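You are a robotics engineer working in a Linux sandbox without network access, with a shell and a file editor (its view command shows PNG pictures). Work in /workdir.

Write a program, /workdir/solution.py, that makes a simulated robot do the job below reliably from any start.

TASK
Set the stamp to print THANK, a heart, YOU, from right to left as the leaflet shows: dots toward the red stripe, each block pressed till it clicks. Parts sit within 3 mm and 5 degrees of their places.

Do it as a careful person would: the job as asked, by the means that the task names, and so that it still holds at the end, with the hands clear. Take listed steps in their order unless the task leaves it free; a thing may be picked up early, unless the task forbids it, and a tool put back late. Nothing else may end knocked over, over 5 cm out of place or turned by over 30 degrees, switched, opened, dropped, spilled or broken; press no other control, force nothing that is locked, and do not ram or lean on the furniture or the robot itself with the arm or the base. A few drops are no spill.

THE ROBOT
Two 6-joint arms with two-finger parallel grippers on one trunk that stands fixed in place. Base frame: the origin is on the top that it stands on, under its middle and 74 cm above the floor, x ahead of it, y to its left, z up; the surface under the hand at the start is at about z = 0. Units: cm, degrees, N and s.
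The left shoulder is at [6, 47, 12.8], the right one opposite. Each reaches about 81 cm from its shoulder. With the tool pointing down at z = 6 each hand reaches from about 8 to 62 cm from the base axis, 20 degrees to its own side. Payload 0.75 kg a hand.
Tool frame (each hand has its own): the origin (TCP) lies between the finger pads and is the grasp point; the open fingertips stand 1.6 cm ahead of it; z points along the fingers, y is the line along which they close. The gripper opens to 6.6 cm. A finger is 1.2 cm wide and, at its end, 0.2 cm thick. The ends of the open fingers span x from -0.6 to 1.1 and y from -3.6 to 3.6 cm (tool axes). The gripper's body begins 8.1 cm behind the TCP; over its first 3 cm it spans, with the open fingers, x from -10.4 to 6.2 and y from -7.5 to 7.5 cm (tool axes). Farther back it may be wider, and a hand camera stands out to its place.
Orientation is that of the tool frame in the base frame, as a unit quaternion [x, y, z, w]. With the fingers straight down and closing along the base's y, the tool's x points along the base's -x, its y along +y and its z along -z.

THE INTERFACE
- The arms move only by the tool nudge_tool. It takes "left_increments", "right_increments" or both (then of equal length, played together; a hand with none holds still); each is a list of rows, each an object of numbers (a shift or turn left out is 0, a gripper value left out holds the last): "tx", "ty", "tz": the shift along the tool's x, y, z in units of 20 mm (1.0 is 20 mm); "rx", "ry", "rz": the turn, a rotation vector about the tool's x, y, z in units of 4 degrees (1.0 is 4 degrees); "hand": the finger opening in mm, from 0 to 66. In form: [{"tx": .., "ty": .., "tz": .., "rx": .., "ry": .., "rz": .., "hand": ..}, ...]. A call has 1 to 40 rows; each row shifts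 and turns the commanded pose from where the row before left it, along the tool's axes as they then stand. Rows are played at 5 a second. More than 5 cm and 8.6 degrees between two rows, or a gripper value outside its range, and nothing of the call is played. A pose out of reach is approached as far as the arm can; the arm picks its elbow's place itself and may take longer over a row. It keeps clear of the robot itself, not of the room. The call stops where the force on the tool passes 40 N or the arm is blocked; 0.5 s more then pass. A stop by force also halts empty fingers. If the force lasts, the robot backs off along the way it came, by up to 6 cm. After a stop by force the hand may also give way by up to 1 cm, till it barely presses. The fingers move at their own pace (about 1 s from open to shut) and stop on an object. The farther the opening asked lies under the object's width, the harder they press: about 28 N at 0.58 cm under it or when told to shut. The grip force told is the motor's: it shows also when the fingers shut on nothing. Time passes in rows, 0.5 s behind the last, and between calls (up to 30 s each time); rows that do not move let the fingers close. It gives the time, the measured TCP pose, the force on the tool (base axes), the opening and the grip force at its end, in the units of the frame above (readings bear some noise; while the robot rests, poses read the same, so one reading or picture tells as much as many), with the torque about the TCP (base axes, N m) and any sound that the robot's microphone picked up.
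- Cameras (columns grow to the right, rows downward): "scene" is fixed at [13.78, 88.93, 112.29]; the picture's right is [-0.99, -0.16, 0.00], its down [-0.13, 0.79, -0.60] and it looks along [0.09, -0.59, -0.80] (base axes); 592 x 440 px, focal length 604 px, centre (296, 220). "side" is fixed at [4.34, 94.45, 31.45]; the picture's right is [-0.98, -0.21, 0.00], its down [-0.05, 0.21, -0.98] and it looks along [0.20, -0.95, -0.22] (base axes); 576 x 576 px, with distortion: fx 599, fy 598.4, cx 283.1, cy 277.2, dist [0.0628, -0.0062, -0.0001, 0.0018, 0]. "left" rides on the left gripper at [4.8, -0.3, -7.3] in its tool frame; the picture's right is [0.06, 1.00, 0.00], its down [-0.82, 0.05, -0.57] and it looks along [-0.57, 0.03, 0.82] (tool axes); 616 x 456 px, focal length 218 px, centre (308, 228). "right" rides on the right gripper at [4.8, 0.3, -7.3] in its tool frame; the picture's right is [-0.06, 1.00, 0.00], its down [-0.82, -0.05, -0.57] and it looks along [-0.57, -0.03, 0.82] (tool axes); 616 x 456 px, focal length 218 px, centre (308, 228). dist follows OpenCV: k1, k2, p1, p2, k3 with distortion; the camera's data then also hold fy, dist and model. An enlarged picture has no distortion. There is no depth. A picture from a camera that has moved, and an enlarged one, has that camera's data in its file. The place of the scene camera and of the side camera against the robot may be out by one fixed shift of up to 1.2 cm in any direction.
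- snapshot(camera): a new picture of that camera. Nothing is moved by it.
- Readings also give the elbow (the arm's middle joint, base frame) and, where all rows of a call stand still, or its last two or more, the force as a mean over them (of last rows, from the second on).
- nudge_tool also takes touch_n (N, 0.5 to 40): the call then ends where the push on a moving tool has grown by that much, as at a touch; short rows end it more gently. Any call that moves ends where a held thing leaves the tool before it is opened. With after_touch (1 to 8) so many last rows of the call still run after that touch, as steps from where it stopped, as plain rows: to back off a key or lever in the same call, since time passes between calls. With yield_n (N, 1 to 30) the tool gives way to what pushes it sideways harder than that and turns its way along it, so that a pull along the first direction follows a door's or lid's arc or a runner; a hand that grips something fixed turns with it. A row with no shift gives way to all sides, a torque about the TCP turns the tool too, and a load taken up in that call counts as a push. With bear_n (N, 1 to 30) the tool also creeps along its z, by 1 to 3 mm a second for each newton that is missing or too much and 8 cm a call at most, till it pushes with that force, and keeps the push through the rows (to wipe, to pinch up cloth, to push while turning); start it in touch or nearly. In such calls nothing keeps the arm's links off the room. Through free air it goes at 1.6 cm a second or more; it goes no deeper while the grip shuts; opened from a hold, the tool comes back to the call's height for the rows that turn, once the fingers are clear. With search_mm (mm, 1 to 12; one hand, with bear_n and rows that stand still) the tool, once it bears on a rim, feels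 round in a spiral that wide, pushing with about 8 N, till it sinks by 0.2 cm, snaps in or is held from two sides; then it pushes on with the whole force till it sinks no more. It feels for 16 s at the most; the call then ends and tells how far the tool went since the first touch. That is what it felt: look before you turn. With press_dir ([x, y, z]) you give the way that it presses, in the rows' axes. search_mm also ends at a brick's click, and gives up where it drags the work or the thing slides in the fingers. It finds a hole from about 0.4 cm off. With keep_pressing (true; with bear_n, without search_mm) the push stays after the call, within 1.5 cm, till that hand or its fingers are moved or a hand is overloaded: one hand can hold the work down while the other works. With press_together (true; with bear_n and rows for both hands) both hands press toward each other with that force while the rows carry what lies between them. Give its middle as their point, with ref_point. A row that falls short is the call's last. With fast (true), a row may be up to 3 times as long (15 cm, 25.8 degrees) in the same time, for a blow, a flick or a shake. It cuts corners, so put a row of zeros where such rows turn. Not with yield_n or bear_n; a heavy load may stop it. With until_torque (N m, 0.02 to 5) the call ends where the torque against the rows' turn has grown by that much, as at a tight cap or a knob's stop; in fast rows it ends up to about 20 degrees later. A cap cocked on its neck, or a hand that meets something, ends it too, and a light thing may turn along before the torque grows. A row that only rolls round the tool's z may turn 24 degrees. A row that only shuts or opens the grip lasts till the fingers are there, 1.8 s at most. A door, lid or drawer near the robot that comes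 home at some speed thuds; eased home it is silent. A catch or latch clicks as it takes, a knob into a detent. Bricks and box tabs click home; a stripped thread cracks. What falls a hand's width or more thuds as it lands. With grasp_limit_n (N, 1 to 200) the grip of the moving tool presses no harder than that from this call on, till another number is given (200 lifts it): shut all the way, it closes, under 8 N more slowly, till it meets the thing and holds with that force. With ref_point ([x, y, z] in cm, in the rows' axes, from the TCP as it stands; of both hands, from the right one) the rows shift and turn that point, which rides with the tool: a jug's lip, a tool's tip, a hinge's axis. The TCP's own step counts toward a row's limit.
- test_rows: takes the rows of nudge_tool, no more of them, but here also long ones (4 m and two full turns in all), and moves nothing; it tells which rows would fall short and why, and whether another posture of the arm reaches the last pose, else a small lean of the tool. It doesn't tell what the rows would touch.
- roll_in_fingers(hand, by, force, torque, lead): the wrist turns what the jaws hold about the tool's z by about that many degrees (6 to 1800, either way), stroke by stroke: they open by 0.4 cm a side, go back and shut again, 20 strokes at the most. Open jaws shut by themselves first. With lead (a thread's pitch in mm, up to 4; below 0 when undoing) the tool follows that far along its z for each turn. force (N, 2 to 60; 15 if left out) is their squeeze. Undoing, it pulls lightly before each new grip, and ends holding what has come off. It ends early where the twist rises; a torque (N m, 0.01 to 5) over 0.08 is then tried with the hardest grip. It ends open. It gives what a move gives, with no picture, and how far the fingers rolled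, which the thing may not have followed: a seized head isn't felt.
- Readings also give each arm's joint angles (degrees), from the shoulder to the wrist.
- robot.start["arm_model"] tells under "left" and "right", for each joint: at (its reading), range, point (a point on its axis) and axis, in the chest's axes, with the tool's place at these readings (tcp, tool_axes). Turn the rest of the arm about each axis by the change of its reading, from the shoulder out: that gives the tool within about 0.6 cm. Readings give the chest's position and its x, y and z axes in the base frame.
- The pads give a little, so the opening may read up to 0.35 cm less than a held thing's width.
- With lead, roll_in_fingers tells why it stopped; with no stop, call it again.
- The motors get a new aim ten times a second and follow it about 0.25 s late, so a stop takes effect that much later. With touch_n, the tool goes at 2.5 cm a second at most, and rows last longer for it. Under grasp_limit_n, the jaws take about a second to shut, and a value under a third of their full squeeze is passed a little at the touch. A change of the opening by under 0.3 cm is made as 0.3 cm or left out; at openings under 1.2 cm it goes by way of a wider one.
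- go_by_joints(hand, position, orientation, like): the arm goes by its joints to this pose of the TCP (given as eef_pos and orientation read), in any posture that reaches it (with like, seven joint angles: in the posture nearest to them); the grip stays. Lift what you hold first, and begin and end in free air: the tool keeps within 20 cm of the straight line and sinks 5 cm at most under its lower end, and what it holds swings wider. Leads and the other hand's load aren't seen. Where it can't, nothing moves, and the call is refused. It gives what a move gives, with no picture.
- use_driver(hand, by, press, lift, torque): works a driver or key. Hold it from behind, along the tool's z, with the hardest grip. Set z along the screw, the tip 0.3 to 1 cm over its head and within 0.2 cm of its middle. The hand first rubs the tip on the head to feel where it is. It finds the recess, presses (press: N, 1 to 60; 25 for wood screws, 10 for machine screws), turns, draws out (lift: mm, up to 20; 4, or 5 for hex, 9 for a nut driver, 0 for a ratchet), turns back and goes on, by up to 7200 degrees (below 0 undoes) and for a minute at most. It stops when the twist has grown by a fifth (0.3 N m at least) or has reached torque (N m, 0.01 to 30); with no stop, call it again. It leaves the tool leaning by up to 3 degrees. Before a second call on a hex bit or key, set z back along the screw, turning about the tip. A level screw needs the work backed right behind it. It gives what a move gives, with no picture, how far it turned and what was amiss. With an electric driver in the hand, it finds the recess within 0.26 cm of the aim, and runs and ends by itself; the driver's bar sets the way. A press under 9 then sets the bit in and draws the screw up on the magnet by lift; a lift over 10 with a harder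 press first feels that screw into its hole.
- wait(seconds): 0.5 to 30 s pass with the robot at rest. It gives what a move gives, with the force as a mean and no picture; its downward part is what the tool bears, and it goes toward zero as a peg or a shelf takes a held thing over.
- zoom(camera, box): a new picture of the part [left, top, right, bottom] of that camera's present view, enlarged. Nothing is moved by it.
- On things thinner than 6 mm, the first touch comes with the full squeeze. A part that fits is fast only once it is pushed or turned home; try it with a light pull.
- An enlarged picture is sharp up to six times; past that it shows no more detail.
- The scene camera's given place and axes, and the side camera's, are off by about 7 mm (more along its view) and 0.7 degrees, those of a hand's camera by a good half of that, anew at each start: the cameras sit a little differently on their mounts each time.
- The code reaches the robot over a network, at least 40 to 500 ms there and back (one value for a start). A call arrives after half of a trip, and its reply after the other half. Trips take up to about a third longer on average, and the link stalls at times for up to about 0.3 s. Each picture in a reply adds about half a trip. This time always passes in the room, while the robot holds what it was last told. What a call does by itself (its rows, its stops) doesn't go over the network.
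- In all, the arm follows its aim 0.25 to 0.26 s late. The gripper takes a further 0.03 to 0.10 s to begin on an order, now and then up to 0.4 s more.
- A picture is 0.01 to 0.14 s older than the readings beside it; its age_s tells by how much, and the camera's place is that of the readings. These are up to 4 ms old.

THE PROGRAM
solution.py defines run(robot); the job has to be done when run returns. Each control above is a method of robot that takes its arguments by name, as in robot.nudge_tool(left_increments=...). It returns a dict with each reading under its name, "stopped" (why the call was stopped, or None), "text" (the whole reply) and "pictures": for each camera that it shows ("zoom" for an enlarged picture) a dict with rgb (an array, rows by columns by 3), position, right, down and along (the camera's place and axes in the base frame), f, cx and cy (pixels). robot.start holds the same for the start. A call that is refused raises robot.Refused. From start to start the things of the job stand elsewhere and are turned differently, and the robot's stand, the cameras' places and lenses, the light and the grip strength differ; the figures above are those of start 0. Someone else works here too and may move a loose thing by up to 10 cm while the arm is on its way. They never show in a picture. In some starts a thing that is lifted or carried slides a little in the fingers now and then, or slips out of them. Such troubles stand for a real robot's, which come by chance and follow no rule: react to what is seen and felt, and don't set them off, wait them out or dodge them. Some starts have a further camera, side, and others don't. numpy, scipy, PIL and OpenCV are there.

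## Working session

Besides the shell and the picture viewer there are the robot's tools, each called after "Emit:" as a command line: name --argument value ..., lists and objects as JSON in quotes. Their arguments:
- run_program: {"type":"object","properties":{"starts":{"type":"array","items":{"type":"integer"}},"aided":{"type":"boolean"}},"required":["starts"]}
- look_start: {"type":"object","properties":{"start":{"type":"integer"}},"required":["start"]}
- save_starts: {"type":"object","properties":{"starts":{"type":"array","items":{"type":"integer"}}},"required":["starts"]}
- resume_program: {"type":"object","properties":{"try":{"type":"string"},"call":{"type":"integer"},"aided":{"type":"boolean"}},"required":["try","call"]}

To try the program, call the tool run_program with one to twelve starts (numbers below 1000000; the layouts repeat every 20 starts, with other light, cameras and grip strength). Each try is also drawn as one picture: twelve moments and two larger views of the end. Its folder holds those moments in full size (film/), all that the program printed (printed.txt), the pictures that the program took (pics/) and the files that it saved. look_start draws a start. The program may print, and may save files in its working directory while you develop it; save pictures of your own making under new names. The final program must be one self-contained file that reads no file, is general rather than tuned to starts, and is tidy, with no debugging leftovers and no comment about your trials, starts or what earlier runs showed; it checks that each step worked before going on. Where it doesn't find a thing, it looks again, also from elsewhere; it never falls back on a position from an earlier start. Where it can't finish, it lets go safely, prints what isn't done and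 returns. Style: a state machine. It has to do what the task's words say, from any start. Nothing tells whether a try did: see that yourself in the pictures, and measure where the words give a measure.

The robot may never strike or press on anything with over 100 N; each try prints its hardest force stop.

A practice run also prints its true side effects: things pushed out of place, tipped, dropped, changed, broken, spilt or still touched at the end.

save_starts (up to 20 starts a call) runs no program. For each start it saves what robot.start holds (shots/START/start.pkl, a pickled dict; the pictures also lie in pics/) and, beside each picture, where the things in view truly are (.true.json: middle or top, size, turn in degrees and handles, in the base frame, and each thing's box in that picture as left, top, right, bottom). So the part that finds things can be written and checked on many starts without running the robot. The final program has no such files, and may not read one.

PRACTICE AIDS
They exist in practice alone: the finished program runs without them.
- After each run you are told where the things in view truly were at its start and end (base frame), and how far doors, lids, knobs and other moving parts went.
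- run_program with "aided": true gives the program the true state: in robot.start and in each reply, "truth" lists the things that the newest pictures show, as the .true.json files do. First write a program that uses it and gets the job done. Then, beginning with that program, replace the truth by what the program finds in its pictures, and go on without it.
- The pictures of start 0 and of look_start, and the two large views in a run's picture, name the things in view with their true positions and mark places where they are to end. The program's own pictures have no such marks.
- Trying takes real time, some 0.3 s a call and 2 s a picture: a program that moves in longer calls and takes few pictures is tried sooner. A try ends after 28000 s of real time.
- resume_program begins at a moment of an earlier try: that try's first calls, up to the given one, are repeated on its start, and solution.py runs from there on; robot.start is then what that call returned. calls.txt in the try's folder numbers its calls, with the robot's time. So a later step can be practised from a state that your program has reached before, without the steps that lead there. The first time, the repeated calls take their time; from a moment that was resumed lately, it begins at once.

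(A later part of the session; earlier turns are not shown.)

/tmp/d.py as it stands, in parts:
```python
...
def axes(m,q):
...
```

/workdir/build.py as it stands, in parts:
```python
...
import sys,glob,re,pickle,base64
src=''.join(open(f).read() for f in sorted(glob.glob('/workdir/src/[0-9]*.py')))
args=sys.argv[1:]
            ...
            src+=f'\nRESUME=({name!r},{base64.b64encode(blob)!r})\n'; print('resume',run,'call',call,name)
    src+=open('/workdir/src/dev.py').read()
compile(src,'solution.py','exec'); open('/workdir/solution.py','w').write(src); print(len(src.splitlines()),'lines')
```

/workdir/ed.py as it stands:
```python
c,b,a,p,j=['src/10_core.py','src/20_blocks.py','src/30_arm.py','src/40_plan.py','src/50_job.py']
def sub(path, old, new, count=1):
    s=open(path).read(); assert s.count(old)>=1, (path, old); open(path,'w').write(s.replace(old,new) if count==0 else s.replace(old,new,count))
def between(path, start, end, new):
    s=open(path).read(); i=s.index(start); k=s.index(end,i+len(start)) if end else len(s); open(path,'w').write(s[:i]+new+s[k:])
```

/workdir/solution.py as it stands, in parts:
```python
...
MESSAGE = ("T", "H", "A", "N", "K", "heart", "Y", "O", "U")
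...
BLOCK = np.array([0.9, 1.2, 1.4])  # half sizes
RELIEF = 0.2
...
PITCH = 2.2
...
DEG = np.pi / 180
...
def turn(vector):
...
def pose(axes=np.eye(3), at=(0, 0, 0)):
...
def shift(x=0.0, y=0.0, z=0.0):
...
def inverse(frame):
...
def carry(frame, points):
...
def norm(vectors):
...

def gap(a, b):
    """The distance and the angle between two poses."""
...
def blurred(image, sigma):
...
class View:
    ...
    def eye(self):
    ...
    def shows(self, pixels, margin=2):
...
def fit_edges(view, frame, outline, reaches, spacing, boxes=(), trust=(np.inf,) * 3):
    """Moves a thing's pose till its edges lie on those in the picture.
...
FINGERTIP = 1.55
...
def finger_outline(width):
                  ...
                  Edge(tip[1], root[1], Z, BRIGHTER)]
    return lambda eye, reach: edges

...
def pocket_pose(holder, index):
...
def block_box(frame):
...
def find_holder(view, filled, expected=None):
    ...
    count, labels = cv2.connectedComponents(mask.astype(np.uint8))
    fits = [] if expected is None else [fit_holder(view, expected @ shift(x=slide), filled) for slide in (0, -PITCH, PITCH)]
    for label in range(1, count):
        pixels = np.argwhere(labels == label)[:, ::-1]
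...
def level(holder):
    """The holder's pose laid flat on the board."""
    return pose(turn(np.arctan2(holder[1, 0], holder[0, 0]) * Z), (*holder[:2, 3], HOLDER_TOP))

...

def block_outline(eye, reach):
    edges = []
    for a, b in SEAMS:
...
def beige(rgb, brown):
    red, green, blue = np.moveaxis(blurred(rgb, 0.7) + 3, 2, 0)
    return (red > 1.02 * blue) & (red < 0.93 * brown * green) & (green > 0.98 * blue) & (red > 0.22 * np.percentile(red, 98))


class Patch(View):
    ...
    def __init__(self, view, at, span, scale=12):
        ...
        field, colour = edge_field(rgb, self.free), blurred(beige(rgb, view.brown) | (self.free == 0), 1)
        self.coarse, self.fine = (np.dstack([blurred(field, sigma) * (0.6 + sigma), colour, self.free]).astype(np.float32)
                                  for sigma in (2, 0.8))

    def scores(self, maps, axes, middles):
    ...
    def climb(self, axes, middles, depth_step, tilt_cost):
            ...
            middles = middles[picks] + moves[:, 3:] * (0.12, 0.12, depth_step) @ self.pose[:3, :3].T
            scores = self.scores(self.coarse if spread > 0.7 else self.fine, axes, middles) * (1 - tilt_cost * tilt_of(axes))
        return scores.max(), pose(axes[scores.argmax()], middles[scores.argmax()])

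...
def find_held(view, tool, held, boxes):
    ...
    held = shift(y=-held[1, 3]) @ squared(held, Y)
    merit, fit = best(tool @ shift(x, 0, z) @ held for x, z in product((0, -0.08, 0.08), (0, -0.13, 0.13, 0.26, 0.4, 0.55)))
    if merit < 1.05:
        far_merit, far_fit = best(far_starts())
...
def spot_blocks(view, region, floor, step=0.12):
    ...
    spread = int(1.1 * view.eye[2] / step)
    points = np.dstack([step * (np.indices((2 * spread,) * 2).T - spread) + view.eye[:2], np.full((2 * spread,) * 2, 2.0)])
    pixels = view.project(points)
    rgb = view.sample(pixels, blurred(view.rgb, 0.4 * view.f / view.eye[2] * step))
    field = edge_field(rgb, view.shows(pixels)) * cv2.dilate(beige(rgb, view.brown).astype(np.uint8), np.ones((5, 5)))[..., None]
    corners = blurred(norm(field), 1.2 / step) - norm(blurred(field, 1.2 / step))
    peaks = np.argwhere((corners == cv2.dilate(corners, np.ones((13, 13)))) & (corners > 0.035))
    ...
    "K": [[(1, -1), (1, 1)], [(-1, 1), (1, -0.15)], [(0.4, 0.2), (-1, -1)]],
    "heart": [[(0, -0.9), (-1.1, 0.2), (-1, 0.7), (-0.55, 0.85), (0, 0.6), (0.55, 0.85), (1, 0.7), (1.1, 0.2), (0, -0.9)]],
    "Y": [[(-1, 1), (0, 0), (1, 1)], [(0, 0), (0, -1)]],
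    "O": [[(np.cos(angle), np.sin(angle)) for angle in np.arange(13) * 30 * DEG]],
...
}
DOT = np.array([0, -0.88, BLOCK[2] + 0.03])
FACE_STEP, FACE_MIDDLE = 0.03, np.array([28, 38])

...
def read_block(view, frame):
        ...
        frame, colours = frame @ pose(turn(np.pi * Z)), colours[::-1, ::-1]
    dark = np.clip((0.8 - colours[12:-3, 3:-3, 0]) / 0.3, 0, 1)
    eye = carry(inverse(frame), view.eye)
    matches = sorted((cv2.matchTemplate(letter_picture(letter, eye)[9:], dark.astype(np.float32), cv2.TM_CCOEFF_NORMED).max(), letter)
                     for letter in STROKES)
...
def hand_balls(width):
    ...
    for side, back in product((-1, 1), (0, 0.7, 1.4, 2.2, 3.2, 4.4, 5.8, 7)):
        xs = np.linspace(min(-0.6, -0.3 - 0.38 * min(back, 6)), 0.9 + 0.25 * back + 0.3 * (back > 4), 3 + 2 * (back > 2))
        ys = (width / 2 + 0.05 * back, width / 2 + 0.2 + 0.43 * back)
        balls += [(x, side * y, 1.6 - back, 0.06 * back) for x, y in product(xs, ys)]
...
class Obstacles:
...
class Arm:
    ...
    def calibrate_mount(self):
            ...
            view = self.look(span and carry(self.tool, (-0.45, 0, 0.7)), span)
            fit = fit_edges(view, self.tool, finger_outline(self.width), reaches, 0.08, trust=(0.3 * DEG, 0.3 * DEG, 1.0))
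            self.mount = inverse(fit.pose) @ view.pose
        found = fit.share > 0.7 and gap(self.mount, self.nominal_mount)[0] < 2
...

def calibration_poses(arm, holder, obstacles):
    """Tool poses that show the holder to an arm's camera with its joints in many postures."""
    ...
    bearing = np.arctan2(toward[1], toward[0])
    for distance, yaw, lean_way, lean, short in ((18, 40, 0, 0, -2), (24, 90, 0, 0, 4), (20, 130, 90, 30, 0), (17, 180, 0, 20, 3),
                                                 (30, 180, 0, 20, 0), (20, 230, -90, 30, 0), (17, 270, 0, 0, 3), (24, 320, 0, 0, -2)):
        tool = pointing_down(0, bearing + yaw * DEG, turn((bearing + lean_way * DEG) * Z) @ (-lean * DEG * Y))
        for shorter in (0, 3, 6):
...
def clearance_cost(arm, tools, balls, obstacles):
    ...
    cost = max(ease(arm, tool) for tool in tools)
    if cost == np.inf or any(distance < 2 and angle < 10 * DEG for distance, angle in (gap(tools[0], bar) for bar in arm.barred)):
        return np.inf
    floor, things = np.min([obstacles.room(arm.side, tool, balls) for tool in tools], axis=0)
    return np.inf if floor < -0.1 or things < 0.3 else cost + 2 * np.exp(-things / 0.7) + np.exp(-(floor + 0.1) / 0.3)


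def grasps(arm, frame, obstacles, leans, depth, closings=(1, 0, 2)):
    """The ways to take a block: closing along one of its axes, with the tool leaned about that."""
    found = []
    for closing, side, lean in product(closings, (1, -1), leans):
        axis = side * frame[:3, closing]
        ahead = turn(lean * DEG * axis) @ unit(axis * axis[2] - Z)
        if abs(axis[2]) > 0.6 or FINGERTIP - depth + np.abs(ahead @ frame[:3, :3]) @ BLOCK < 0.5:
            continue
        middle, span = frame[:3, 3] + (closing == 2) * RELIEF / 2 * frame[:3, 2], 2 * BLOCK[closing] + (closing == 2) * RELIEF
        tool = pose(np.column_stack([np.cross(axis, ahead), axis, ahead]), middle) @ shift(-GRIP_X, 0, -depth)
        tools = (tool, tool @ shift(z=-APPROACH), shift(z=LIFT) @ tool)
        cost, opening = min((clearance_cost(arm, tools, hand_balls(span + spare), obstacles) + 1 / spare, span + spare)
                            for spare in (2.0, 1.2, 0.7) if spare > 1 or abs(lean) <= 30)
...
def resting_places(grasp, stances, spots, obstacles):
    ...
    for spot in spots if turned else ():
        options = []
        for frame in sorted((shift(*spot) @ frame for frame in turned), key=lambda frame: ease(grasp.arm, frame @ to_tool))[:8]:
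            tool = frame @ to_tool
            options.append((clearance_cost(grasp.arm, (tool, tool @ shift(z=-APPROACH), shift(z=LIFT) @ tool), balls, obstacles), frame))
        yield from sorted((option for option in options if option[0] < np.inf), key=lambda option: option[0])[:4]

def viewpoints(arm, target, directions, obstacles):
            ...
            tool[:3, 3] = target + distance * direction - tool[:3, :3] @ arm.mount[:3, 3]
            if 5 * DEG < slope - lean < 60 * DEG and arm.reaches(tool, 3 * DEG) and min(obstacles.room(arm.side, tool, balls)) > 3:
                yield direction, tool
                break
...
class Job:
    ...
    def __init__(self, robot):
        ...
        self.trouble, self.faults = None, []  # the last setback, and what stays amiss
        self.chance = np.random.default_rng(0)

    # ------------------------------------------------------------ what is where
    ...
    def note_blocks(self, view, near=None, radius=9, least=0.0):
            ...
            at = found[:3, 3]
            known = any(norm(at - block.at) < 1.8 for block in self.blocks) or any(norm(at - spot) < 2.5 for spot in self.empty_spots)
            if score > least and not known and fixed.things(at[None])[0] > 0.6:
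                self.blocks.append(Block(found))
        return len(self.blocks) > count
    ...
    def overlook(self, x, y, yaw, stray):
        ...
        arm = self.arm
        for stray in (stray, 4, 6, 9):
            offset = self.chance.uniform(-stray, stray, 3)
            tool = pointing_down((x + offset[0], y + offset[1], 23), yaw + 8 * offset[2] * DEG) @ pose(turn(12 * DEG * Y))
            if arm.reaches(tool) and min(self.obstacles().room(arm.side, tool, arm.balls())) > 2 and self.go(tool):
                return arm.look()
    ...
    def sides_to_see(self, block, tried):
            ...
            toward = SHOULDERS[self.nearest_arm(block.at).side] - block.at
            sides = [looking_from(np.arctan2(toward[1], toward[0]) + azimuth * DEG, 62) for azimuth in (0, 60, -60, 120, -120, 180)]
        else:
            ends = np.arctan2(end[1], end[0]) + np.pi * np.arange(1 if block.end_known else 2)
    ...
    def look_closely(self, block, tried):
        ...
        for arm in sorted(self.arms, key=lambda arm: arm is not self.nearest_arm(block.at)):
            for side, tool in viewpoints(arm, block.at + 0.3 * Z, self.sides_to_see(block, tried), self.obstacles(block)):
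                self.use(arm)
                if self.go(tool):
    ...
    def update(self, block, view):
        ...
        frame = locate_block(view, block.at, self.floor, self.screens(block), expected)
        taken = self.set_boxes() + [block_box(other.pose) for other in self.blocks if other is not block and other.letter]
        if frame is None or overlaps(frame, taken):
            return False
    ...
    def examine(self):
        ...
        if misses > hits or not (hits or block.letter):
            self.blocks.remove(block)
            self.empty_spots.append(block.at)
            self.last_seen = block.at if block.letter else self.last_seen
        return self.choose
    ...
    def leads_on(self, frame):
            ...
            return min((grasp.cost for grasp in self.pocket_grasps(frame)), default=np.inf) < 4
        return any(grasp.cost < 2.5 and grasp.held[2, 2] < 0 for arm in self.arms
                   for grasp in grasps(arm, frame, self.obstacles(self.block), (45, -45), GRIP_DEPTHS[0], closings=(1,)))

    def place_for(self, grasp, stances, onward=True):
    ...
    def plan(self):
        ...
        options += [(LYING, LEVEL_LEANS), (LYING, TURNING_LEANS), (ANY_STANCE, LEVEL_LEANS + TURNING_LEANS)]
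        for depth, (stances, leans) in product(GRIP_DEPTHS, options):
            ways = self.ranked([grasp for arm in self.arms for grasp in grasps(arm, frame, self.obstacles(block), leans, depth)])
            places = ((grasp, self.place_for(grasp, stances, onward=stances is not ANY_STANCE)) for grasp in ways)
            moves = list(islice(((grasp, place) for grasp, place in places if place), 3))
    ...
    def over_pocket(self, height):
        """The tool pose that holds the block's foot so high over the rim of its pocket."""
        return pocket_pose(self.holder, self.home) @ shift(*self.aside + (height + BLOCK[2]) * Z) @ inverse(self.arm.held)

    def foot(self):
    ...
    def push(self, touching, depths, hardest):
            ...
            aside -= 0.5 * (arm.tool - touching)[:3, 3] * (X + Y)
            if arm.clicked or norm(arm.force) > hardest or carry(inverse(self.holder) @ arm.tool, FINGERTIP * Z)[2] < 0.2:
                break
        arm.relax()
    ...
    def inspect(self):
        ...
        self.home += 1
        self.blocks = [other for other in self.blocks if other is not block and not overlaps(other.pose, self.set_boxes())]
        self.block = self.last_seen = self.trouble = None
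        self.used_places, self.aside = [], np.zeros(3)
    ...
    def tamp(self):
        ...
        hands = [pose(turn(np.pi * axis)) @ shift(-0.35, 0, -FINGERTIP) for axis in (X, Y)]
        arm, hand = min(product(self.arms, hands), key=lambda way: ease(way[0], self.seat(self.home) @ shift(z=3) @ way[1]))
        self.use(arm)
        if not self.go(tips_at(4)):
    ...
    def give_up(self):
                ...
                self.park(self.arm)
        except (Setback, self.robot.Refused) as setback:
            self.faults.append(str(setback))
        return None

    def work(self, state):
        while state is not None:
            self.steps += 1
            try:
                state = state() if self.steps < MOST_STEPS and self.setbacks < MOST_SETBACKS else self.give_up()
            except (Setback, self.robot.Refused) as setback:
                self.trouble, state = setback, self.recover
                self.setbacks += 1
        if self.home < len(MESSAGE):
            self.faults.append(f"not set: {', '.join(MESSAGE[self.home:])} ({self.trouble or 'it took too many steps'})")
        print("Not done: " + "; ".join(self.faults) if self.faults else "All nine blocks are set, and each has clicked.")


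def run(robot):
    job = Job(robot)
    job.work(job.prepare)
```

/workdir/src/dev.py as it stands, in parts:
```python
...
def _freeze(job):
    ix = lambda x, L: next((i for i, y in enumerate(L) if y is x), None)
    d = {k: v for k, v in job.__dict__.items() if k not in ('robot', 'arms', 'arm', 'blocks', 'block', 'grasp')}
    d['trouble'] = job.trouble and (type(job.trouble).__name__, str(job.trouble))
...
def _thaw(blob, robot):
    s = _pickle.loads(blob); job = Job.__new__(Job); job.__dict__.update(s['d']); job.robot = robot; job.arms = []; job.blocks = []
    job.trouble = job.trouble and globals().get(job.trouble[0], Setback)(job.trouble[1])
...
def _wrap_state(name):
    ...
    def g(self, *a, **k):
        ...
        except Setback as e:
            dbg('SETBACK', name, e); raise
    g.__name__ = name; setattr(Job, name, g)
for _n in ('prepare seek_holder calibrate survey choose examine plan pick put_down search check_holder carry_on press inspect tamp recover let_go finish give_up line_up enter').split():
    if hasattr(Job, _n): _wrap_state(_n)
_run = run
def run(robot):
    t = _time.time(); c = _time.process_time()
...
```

```bash
cd /workdir; cat > /tmp/e.py <<'E'
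import sys; sys.path.insert(0,'/workdir')
from ed import *
sub(c,'''    fits = [] if expected is None else [fit_holder(view, expected @ shift(x=slide), filled) for slide in (0, -PITCH, PITCH)]
''','''    slides = () if expected is None else (0, -PITCH, PITCH)
    fits = [fit_holder(view, expected @ shift(x=slide), filled) for slide in slides]
''')
sub(b,'''    return (red > 1.02 * blue) & (red < 0.93 * brown * green) & (green > 0.98 * blue) & (red > 0.22 * np.percentile(red, 98))
''','''    lit = red > 0.22 * np.percentile(red, 98)
    return lit & (red > 1.02 * blue) & (red < 0.93 * brown * green) & (green > 0.98 * blue)
''')
sub(b,'''        self.coarse, self.fine = (np.dstack([blurred(field, sigma) * (0.6 + sigma), colour, self.free]).astype(np.float32)
                                  for sigma in (2, 0.8))
''','''        layers = ([blurred(field, sigma) * (0.6 + sigma), colour, self.free] for sigma in (2, 0.8))
        self.coarse, self.fine = (np.dstack(maps).astype(np.float32) for maps in layers)
''')
sub(b,'''            scores = self.scores(self.coarse if spread > 0.7 else self.fine, axes, middles) * (1 - tilt_cost * tilt_of(axes))
''','''            maps = self.coarse if spread > 0.7 else self.fine
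            scores = self.scores(maps, axes, middles) * (1 - tilt_cost * tilt_of(axes))
''')
sub(b,'''    merit, fit = best(tool @ shift(x, 0, z) @ held for x, z in product((0, -0.08, 0.08), (0, -0.13, 0.13, 0.26, 0.4, 0.55)))
''','''    slides = product((0, -0.08, 0.08), (0, -0.13, 0.13, 0.26, 0.4, 0.55))
    merit, fit = best(tool @ shift(x, 0, z) @ held for x, z in slides)
''')
sub(b,'''    points = np.dstack([step * (np.indices((2 * spread,) * 2).T - spread) + view.eye[:2], np.full((2 * spread,) * 2, 2.0)])
''','''    flat = step * (np.indices((2 * spread, 2 * spread)).T - spread) + view.eye[:2]
    points = np.dstack([flat, np.full(flat.shape[:2], 2.0)])
''')
sub(b,'''    field = edge_field(rgb, view.shows(pixels)) * cv2.dilate(beige(rgb, view.brown).astype(np.uint8), np.ones((5, 5)))[..., None]
''','''    wood = cv2.dilate(beige(rgb, view.brown).astype(np.uint8), np.ones((5, 5)))
    field = edge_field(rgb, view.shows(pixels)) * wood[..., None]
''')
sub(b,'''(-0.55, 0.85), (0, 0.6), (0.55, 0.85)''','''(-0.55, 0.85), (0, 0.6),
               (0.55, 0.85)''')
sub(b,'''    dark = np.clip((0.8 - colours[12:-3, 3:-3, 0]) / 0.3, 0, 1)
''','''    dark = np.clip((0.8 - colours[12:-3, 3:-3, 0]) / 0.3, 0, 1).astype(np.float32)
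''')
sub(b,'dark.astype(np.float32), cv2.TM','dark, cv2.TM')
sub(b,'''DOT = np.array([0, -0.88, BLOCK[2] + 0.03])
''','')
sub(b,'''def block_outline(eye, reach):
''','''def block_outline(eye, _reach):
    """The edges of a block that an eye sees, which is given in the block's axes."""
''')
sub(c,'lambda eye, reach: edges','lambda _eye, _reach: edges')
sub(a,'''        xs = np.linspace(min(-0.6, -0.3 - 0.38 * min(back, 6)), 0.9 + 0.25 * back + 0.3 * (back > 4), 3 + 2 * (back > 2))
''','''        low, high = min(-0.6, -0.3 - 0.38 * min(back, 6)), 0.9 + 0.25 * back + 0.3 * (back > 4)
        xs = np.linspace(low, high, 5 if back > 2 else 3)
''')
sub(a,'''            fit = fit_edges(view, self.tool, finger_outline(self.width), reaches, 0.08, trust=(0.3 * DEG, 0.3 * DEG, 1.0))
''','''            outline = finger_outline(self.width)
            fit = fit_edges(view, self.tool, outline, reaches, 0.08, trust=(0.3 * DEG, 0.3 * DEG, 1.0))
''')
between(a,'''    for distance, yaw, lean_way, lean, short in (''','''        tool = pointing_down(0, bearing + yaw''','''    for distance, yaw, lean_way, lean, short in CALIBRATION_VIEWS:
''')
sub(a,'''def calibration_poses(''','''# Each view: the camera's distance, the hand's yaw, which way it leans and how far, and how far it stays short.
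CALIBRATION_VIEWS = ((18, 40, 0, 0, -2), (24, 90, 0, 0, 4), (20, 130, 90, 30, 0), (17, 180, 0, 20, 3),
                     (30, 180, 0, 20, 0), (20, 230, -90, 30, 0), (17, 270, 0, 0, 3), (24, 320, 0, 0, -2))


def calibration_poses(''')
sub(p,'''    if cost == np.inf or any(distance < 2 and angle < 10 * DEG for distance, angle in (gap(tools[0], bar) for bar in arm.barred)):
''','''    gaps = (gap(tools[0], barred) for barred in arm.barred)
    if cost == np.inf or any(distance < 2 and angle < 10 * DEG for distance, angle in gaps):
''')
sub(p,'''    return np.inf if floor < -0.1 or things < 0.3 else cost + 2 * np.exp(-things / 0.7) + np.exp(-(floor + 0.1) / 0.3)


''','''    return np.inf if floor < -0.1 or things < 0.3 else cost + 2 * np.exp(-things / 0.7) + np.exp(-(floor + 0.1) / 0.3)


def in_and_out(tool):
    """A pose at which a block is taken or left, with the poses behind and above it."""
    return tool, tool @ shift(z=-APPROACH), shift(z=LIFT) @ tool


''')
sub(p,'''        middle, span = frame[:3, 3] + (closing == 2) * RELIEF / 2 * frame[:3, 2], 2 * BLOCK[closing] + (closing == 2) * RELIEF
''','''        relief = RELIEF if closing == 2 else 0
        middle, span = frame[:3, 3] + relief / 2 * frame[:3, 2], 2 * BLOCK[closing] + relief
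''')
sub(p,'''        tools = (tool, tool @ shift(z=-APPROACH), shift(z=LIFT) @ tool)
''','''        tools = in_and_out(tool)
''')
between(p,'''        options = []
        for frame in sorted((shift(*spot)''','''        yield from sorted(''','''        frames = sorted((shift(*spot) @ frame for frame in turned), key=lambda frame: ease(grasp.arm, frame @ to_tool))
        options = [(clearance_cost(grasp.arm, in_and_out(frame @ to_tool), balls, obstacles), frame)
                   for frame in frames[:8]]
''')
sub(p,'''            if 5 * DEG < slope - lean < 60 * DEG and arm.reaches(tool, 3 * DEG) and min(obstacles.room(arm.side, tool, balls)) > 3:
''','''            in_view = 5 * DEG < slope - lean < 60 * DEG
            if in_view and arm.reaches(tool, 3 * DEG) and min(obstacles.room(arm.side, tool, balls)) > 3:
''')
sub(j,'''            known = any(norm(at - block.at) < 1.8 for block in self.blocks) or any(norm(at - spot) < 2.5 for spot in self.empty_spots)
            if score > least and not known and fixed''','''            known = any(norm(at - block.at) < 1.8 for block in self.blocks)
            empty = any(norm(at - spot) < 2.5 for spot in self.empty_spots)
            if score > least and not known and not empty and fixed''')
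sub(j,'''        for stray in (stray, 4, 6, 9):
            offset = self.chance.uniform(-stray, stray, 3)
            tool = pointing_down((x + offset[0], y + offset[1], 23), yaw + 8 * offset[2] * DEG) @ pose(turn(12 * DEG * Y))
''','''        for spread in (stray, 4, 6, 9):
            dx, dy, dyaw = self.chance.uniform(-spread, spread, 3)
            tool = pointing_down((x + dx, y + dy, 23), yaw + 8 * dyaw * DEG) @ pose(turn(12 * DEG * Y))
''')
sub(j,'''            sides = [looking_from(np.arctan2(toward[1], toward[0]) + azimuth * DEG, 62) for azimuth in (0, 60, -60, 120, -120, 180)]
''','''            sides = [looking_from(bearing_of(toward) + azimuth * DEG, 62) for azimuth in (0, 60, -60, 120, -120, 180)]
''')
sub(c,'''def gap(a, b):''','''def bearing_of(vector):
    return np.arctan2(vector[1], vector[0])


def gap(a, b):''')
import re
for f in (c,b,a,p,j):
    s=open(f).read()
    s2=re.sub(r'np\.arctan2\((\w+)\[1\], \1\[0\]\)', lambda m: m.group(0) if m.group(1)=='vector' else f'bearing_of({m.group(1)})', s)
    s2=s2.replace('np.arctan2(holder[1, 0], holder[0, 0])','bearing_of(holder[:3, 0])')
    open(f,'w').write(s2)
sub(j,'''            for side, tool in viewpoints(arm, block.at + 0.3 * Z, self.sides_to_see(block, tried), self.obstacles(block)):
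''','''            sides = self.sides_to_see(block, tried)
            for side, tool in viewpoints(arm, block.at + 0.3 * Z, sides, self.obstacles(block)):
''')
sub(j,'''        taken = self.set_boxes() + [block_box(other.pose) for other in self.blocks if other is not block and other.letter]
        if frame is None or overlaps(frame, taken):''','''        others = [block_box(other.pose) for other in self.blocks if other is not block and other.letter]
        if frame is None or overlaps(frame, self.set_boxes() + others):''')
sub(j,'''        return any(grasp.cost < 2.5 and grasp.held[2, 2] < 0 for arm in self.arms
                   for grasp in grasps(arm, frame, self.obstacles(self.block), (45, -45), GRIP_DEPTHS[0], closings=(1,)))
''','''        obstacles = self.obstacles(self.block)
        return any(grasp.cost < 2.5 and grasp.held[2, 2] < 0 for arm in self.arms
                   for grasp in grasps(arm, frame, obstacles, (45, -45), GRIP_DEPTHS[0], closings=(1,)))
''')
sub(j,'''        for depth, (stances, leans) in product(GRIP_DEPTHS, options):
            ways = self.ranked([grasp for arm in self.arms for grasp in grasps(arm, frame, self.obstacles(block), leans, depth)])
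''','''        obstacles = self.obstacles(block)
        for depth, (stances, leans) in product(GRIP_DEPTHS, options):
            ways = self.ranked([grasp for arm in self.arms for grasp in grasps(arm, frame, obstacles, leans, depth)])
''')
sub(j,'''        return pocket_pose(self.holder, self.home) @ shift(*self.aside + (height + BLOCK[2]) * Z) @ inverse(self.arm.held)
''','''        middle = self.aside + (height + BLOCK[2]) * Z
        return pocket_pose(self.holder, self.home) @ shift(*middle) @ inverse(self.arm.held)
''')
sub(j,'''            if arm.clicked or norm(arm.force) > hardest or carry(inverse(self.holder) @ arm.tool, FINGERTIP * Z)[2] < 0.2:
''','''            over_rim = carry(inverse(self.holder) @ arm.tool, FINGERTIP * Z)[2]
            if arm.clicked or norm(arm.force) > hardest or over_rim < 0.2:
''')
sub(j,'''        self.blocks = [other for other in self.blocks if other is not block and not overlaps(other.pose, self.set_boxes())]
''','''        self.blocks.remove(block)
        self.blocks = [other for other in self.blocks if not overlaps(other.pose, self.set_boxes())]
''')
sub(j,'''        arm, hand = min(product(self.arms, hands), key=lambda way: ease(way[0], self.seat(self.home) @ shift(z=3) @ way[1]))
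''','''        above = self.seat(self.home) @ shift(z=3)
        arm, hand = min(product(self.arms, hands), key=lambda way: ease(way[0], above @ way[1]))
''')
between(j,'''    def work(self, state):''','''def run(robot):''','''    def work(self, state):
        """Runs the states, from this one on, and tells how the job has ended."""
        while state is not None:
            self.steps += 1
            try:
                state = state() if self.steps < MOST_STEPS and self.setbacks < MOST_SETBACKS else self.give_up()
            except self.mishaps as mishap:
                self.trouble, state = mishap, self.recover
                self.setbacks += 1
        if self.home < len(MESSAGE):
            reason = self.trouble or "it took too many steps"
            self.faults.append(f"not set: {', '.join(MESSAGE[self.home:])} ({reason})")
        print("Not done: " + "; ".join(self.faults) if self.faults else "All nine blocks are set and have clicked.")


''')
sub(j,'''        except (Setback, self.robot.Refused) as setback:
            self.faults.append(str(setback))''','''        except self.mishaps as mishap:
            self.faults.append(str(mishap))''')
sub(j,'''        self.chance = np.random.default_rng(0)
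''','''        self.mishaps = (Setback, robot.Refused, ValueError, cv2.error)  # the last two: a picture that makes no sense
        self.chance = np.random.default_rng(0)
''')
sub('src/dev.py',"if k not in ('robot', 'arms', 'arm', 'blocks', 'block', 'grasp')}","if k not in ('robot', 'arms', 'arm', 'blocks', 'block', 'grasp', 'mishaps')}")
sub('src/dev.py',"job.robot = robot; job.arms = []","job.robot = robot; job.mishaps = (Setback, robot.Refused, ValueError, cv2.error); job.arms = []")
sub('src/dev.py',"""            dbg('SETBACK', name, e); raise
""","""            dbg('SETBACK', name, e); raise
        except (ValueError, cv2.error):
            dbg('SETBACK NUMERIC', name, _tb.format_exc()); raise
""")
E
python3 /tmp/e.py; python3 build.py final; python3 lint.py 120; grep -n "bearing_of" solution.py | wc -l; grep -n "self.blocks.remove\|self.blocks = " solution.py
```

```text
1908 lines
unused in block_outline {'_reach'}
unused def run
attrs never read set()
0 long lines
False False False
13
1225:        self.blocks = []
1284:        self.blocks = [other for other in self.blocks if other is block or norm(other.at - block.at) > 1.5]
1484:            self.blocks.remove(block)
1778:        self.blocks.remove(block)
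1779:        self.blocks = [other for other in self.blocks if not overlaps(other.pose, self.set_boxes())]
1834:        self.blocks.remove(self.block)
```

```bash
cd /workdir; cat > /tmp/e.py <<'E'
import sys; sys.path.insert(0,'/workdir')
from ed import *
sub(j,'''        self.blocks.remove(block)
        self.blocks = [other for other in self.blocks if not overlaps(other.pose, self.set_boxes())]
''','''        taken = self.set_boxes()
        self.blocks = [other for other in self.blocks if other is not block and not overlaps(other.pose, taken)]
''')
E
python3 /tmp/e.py; python3 build.py final; python3 lint.py 120; cp solution.py /tmp/final018.py; python3 build.py
```

```text
1908 lines
unused in block_outline {'_reach'}
unused def run
attrs never read set()
0 long lines
False False False
2012 lines
```

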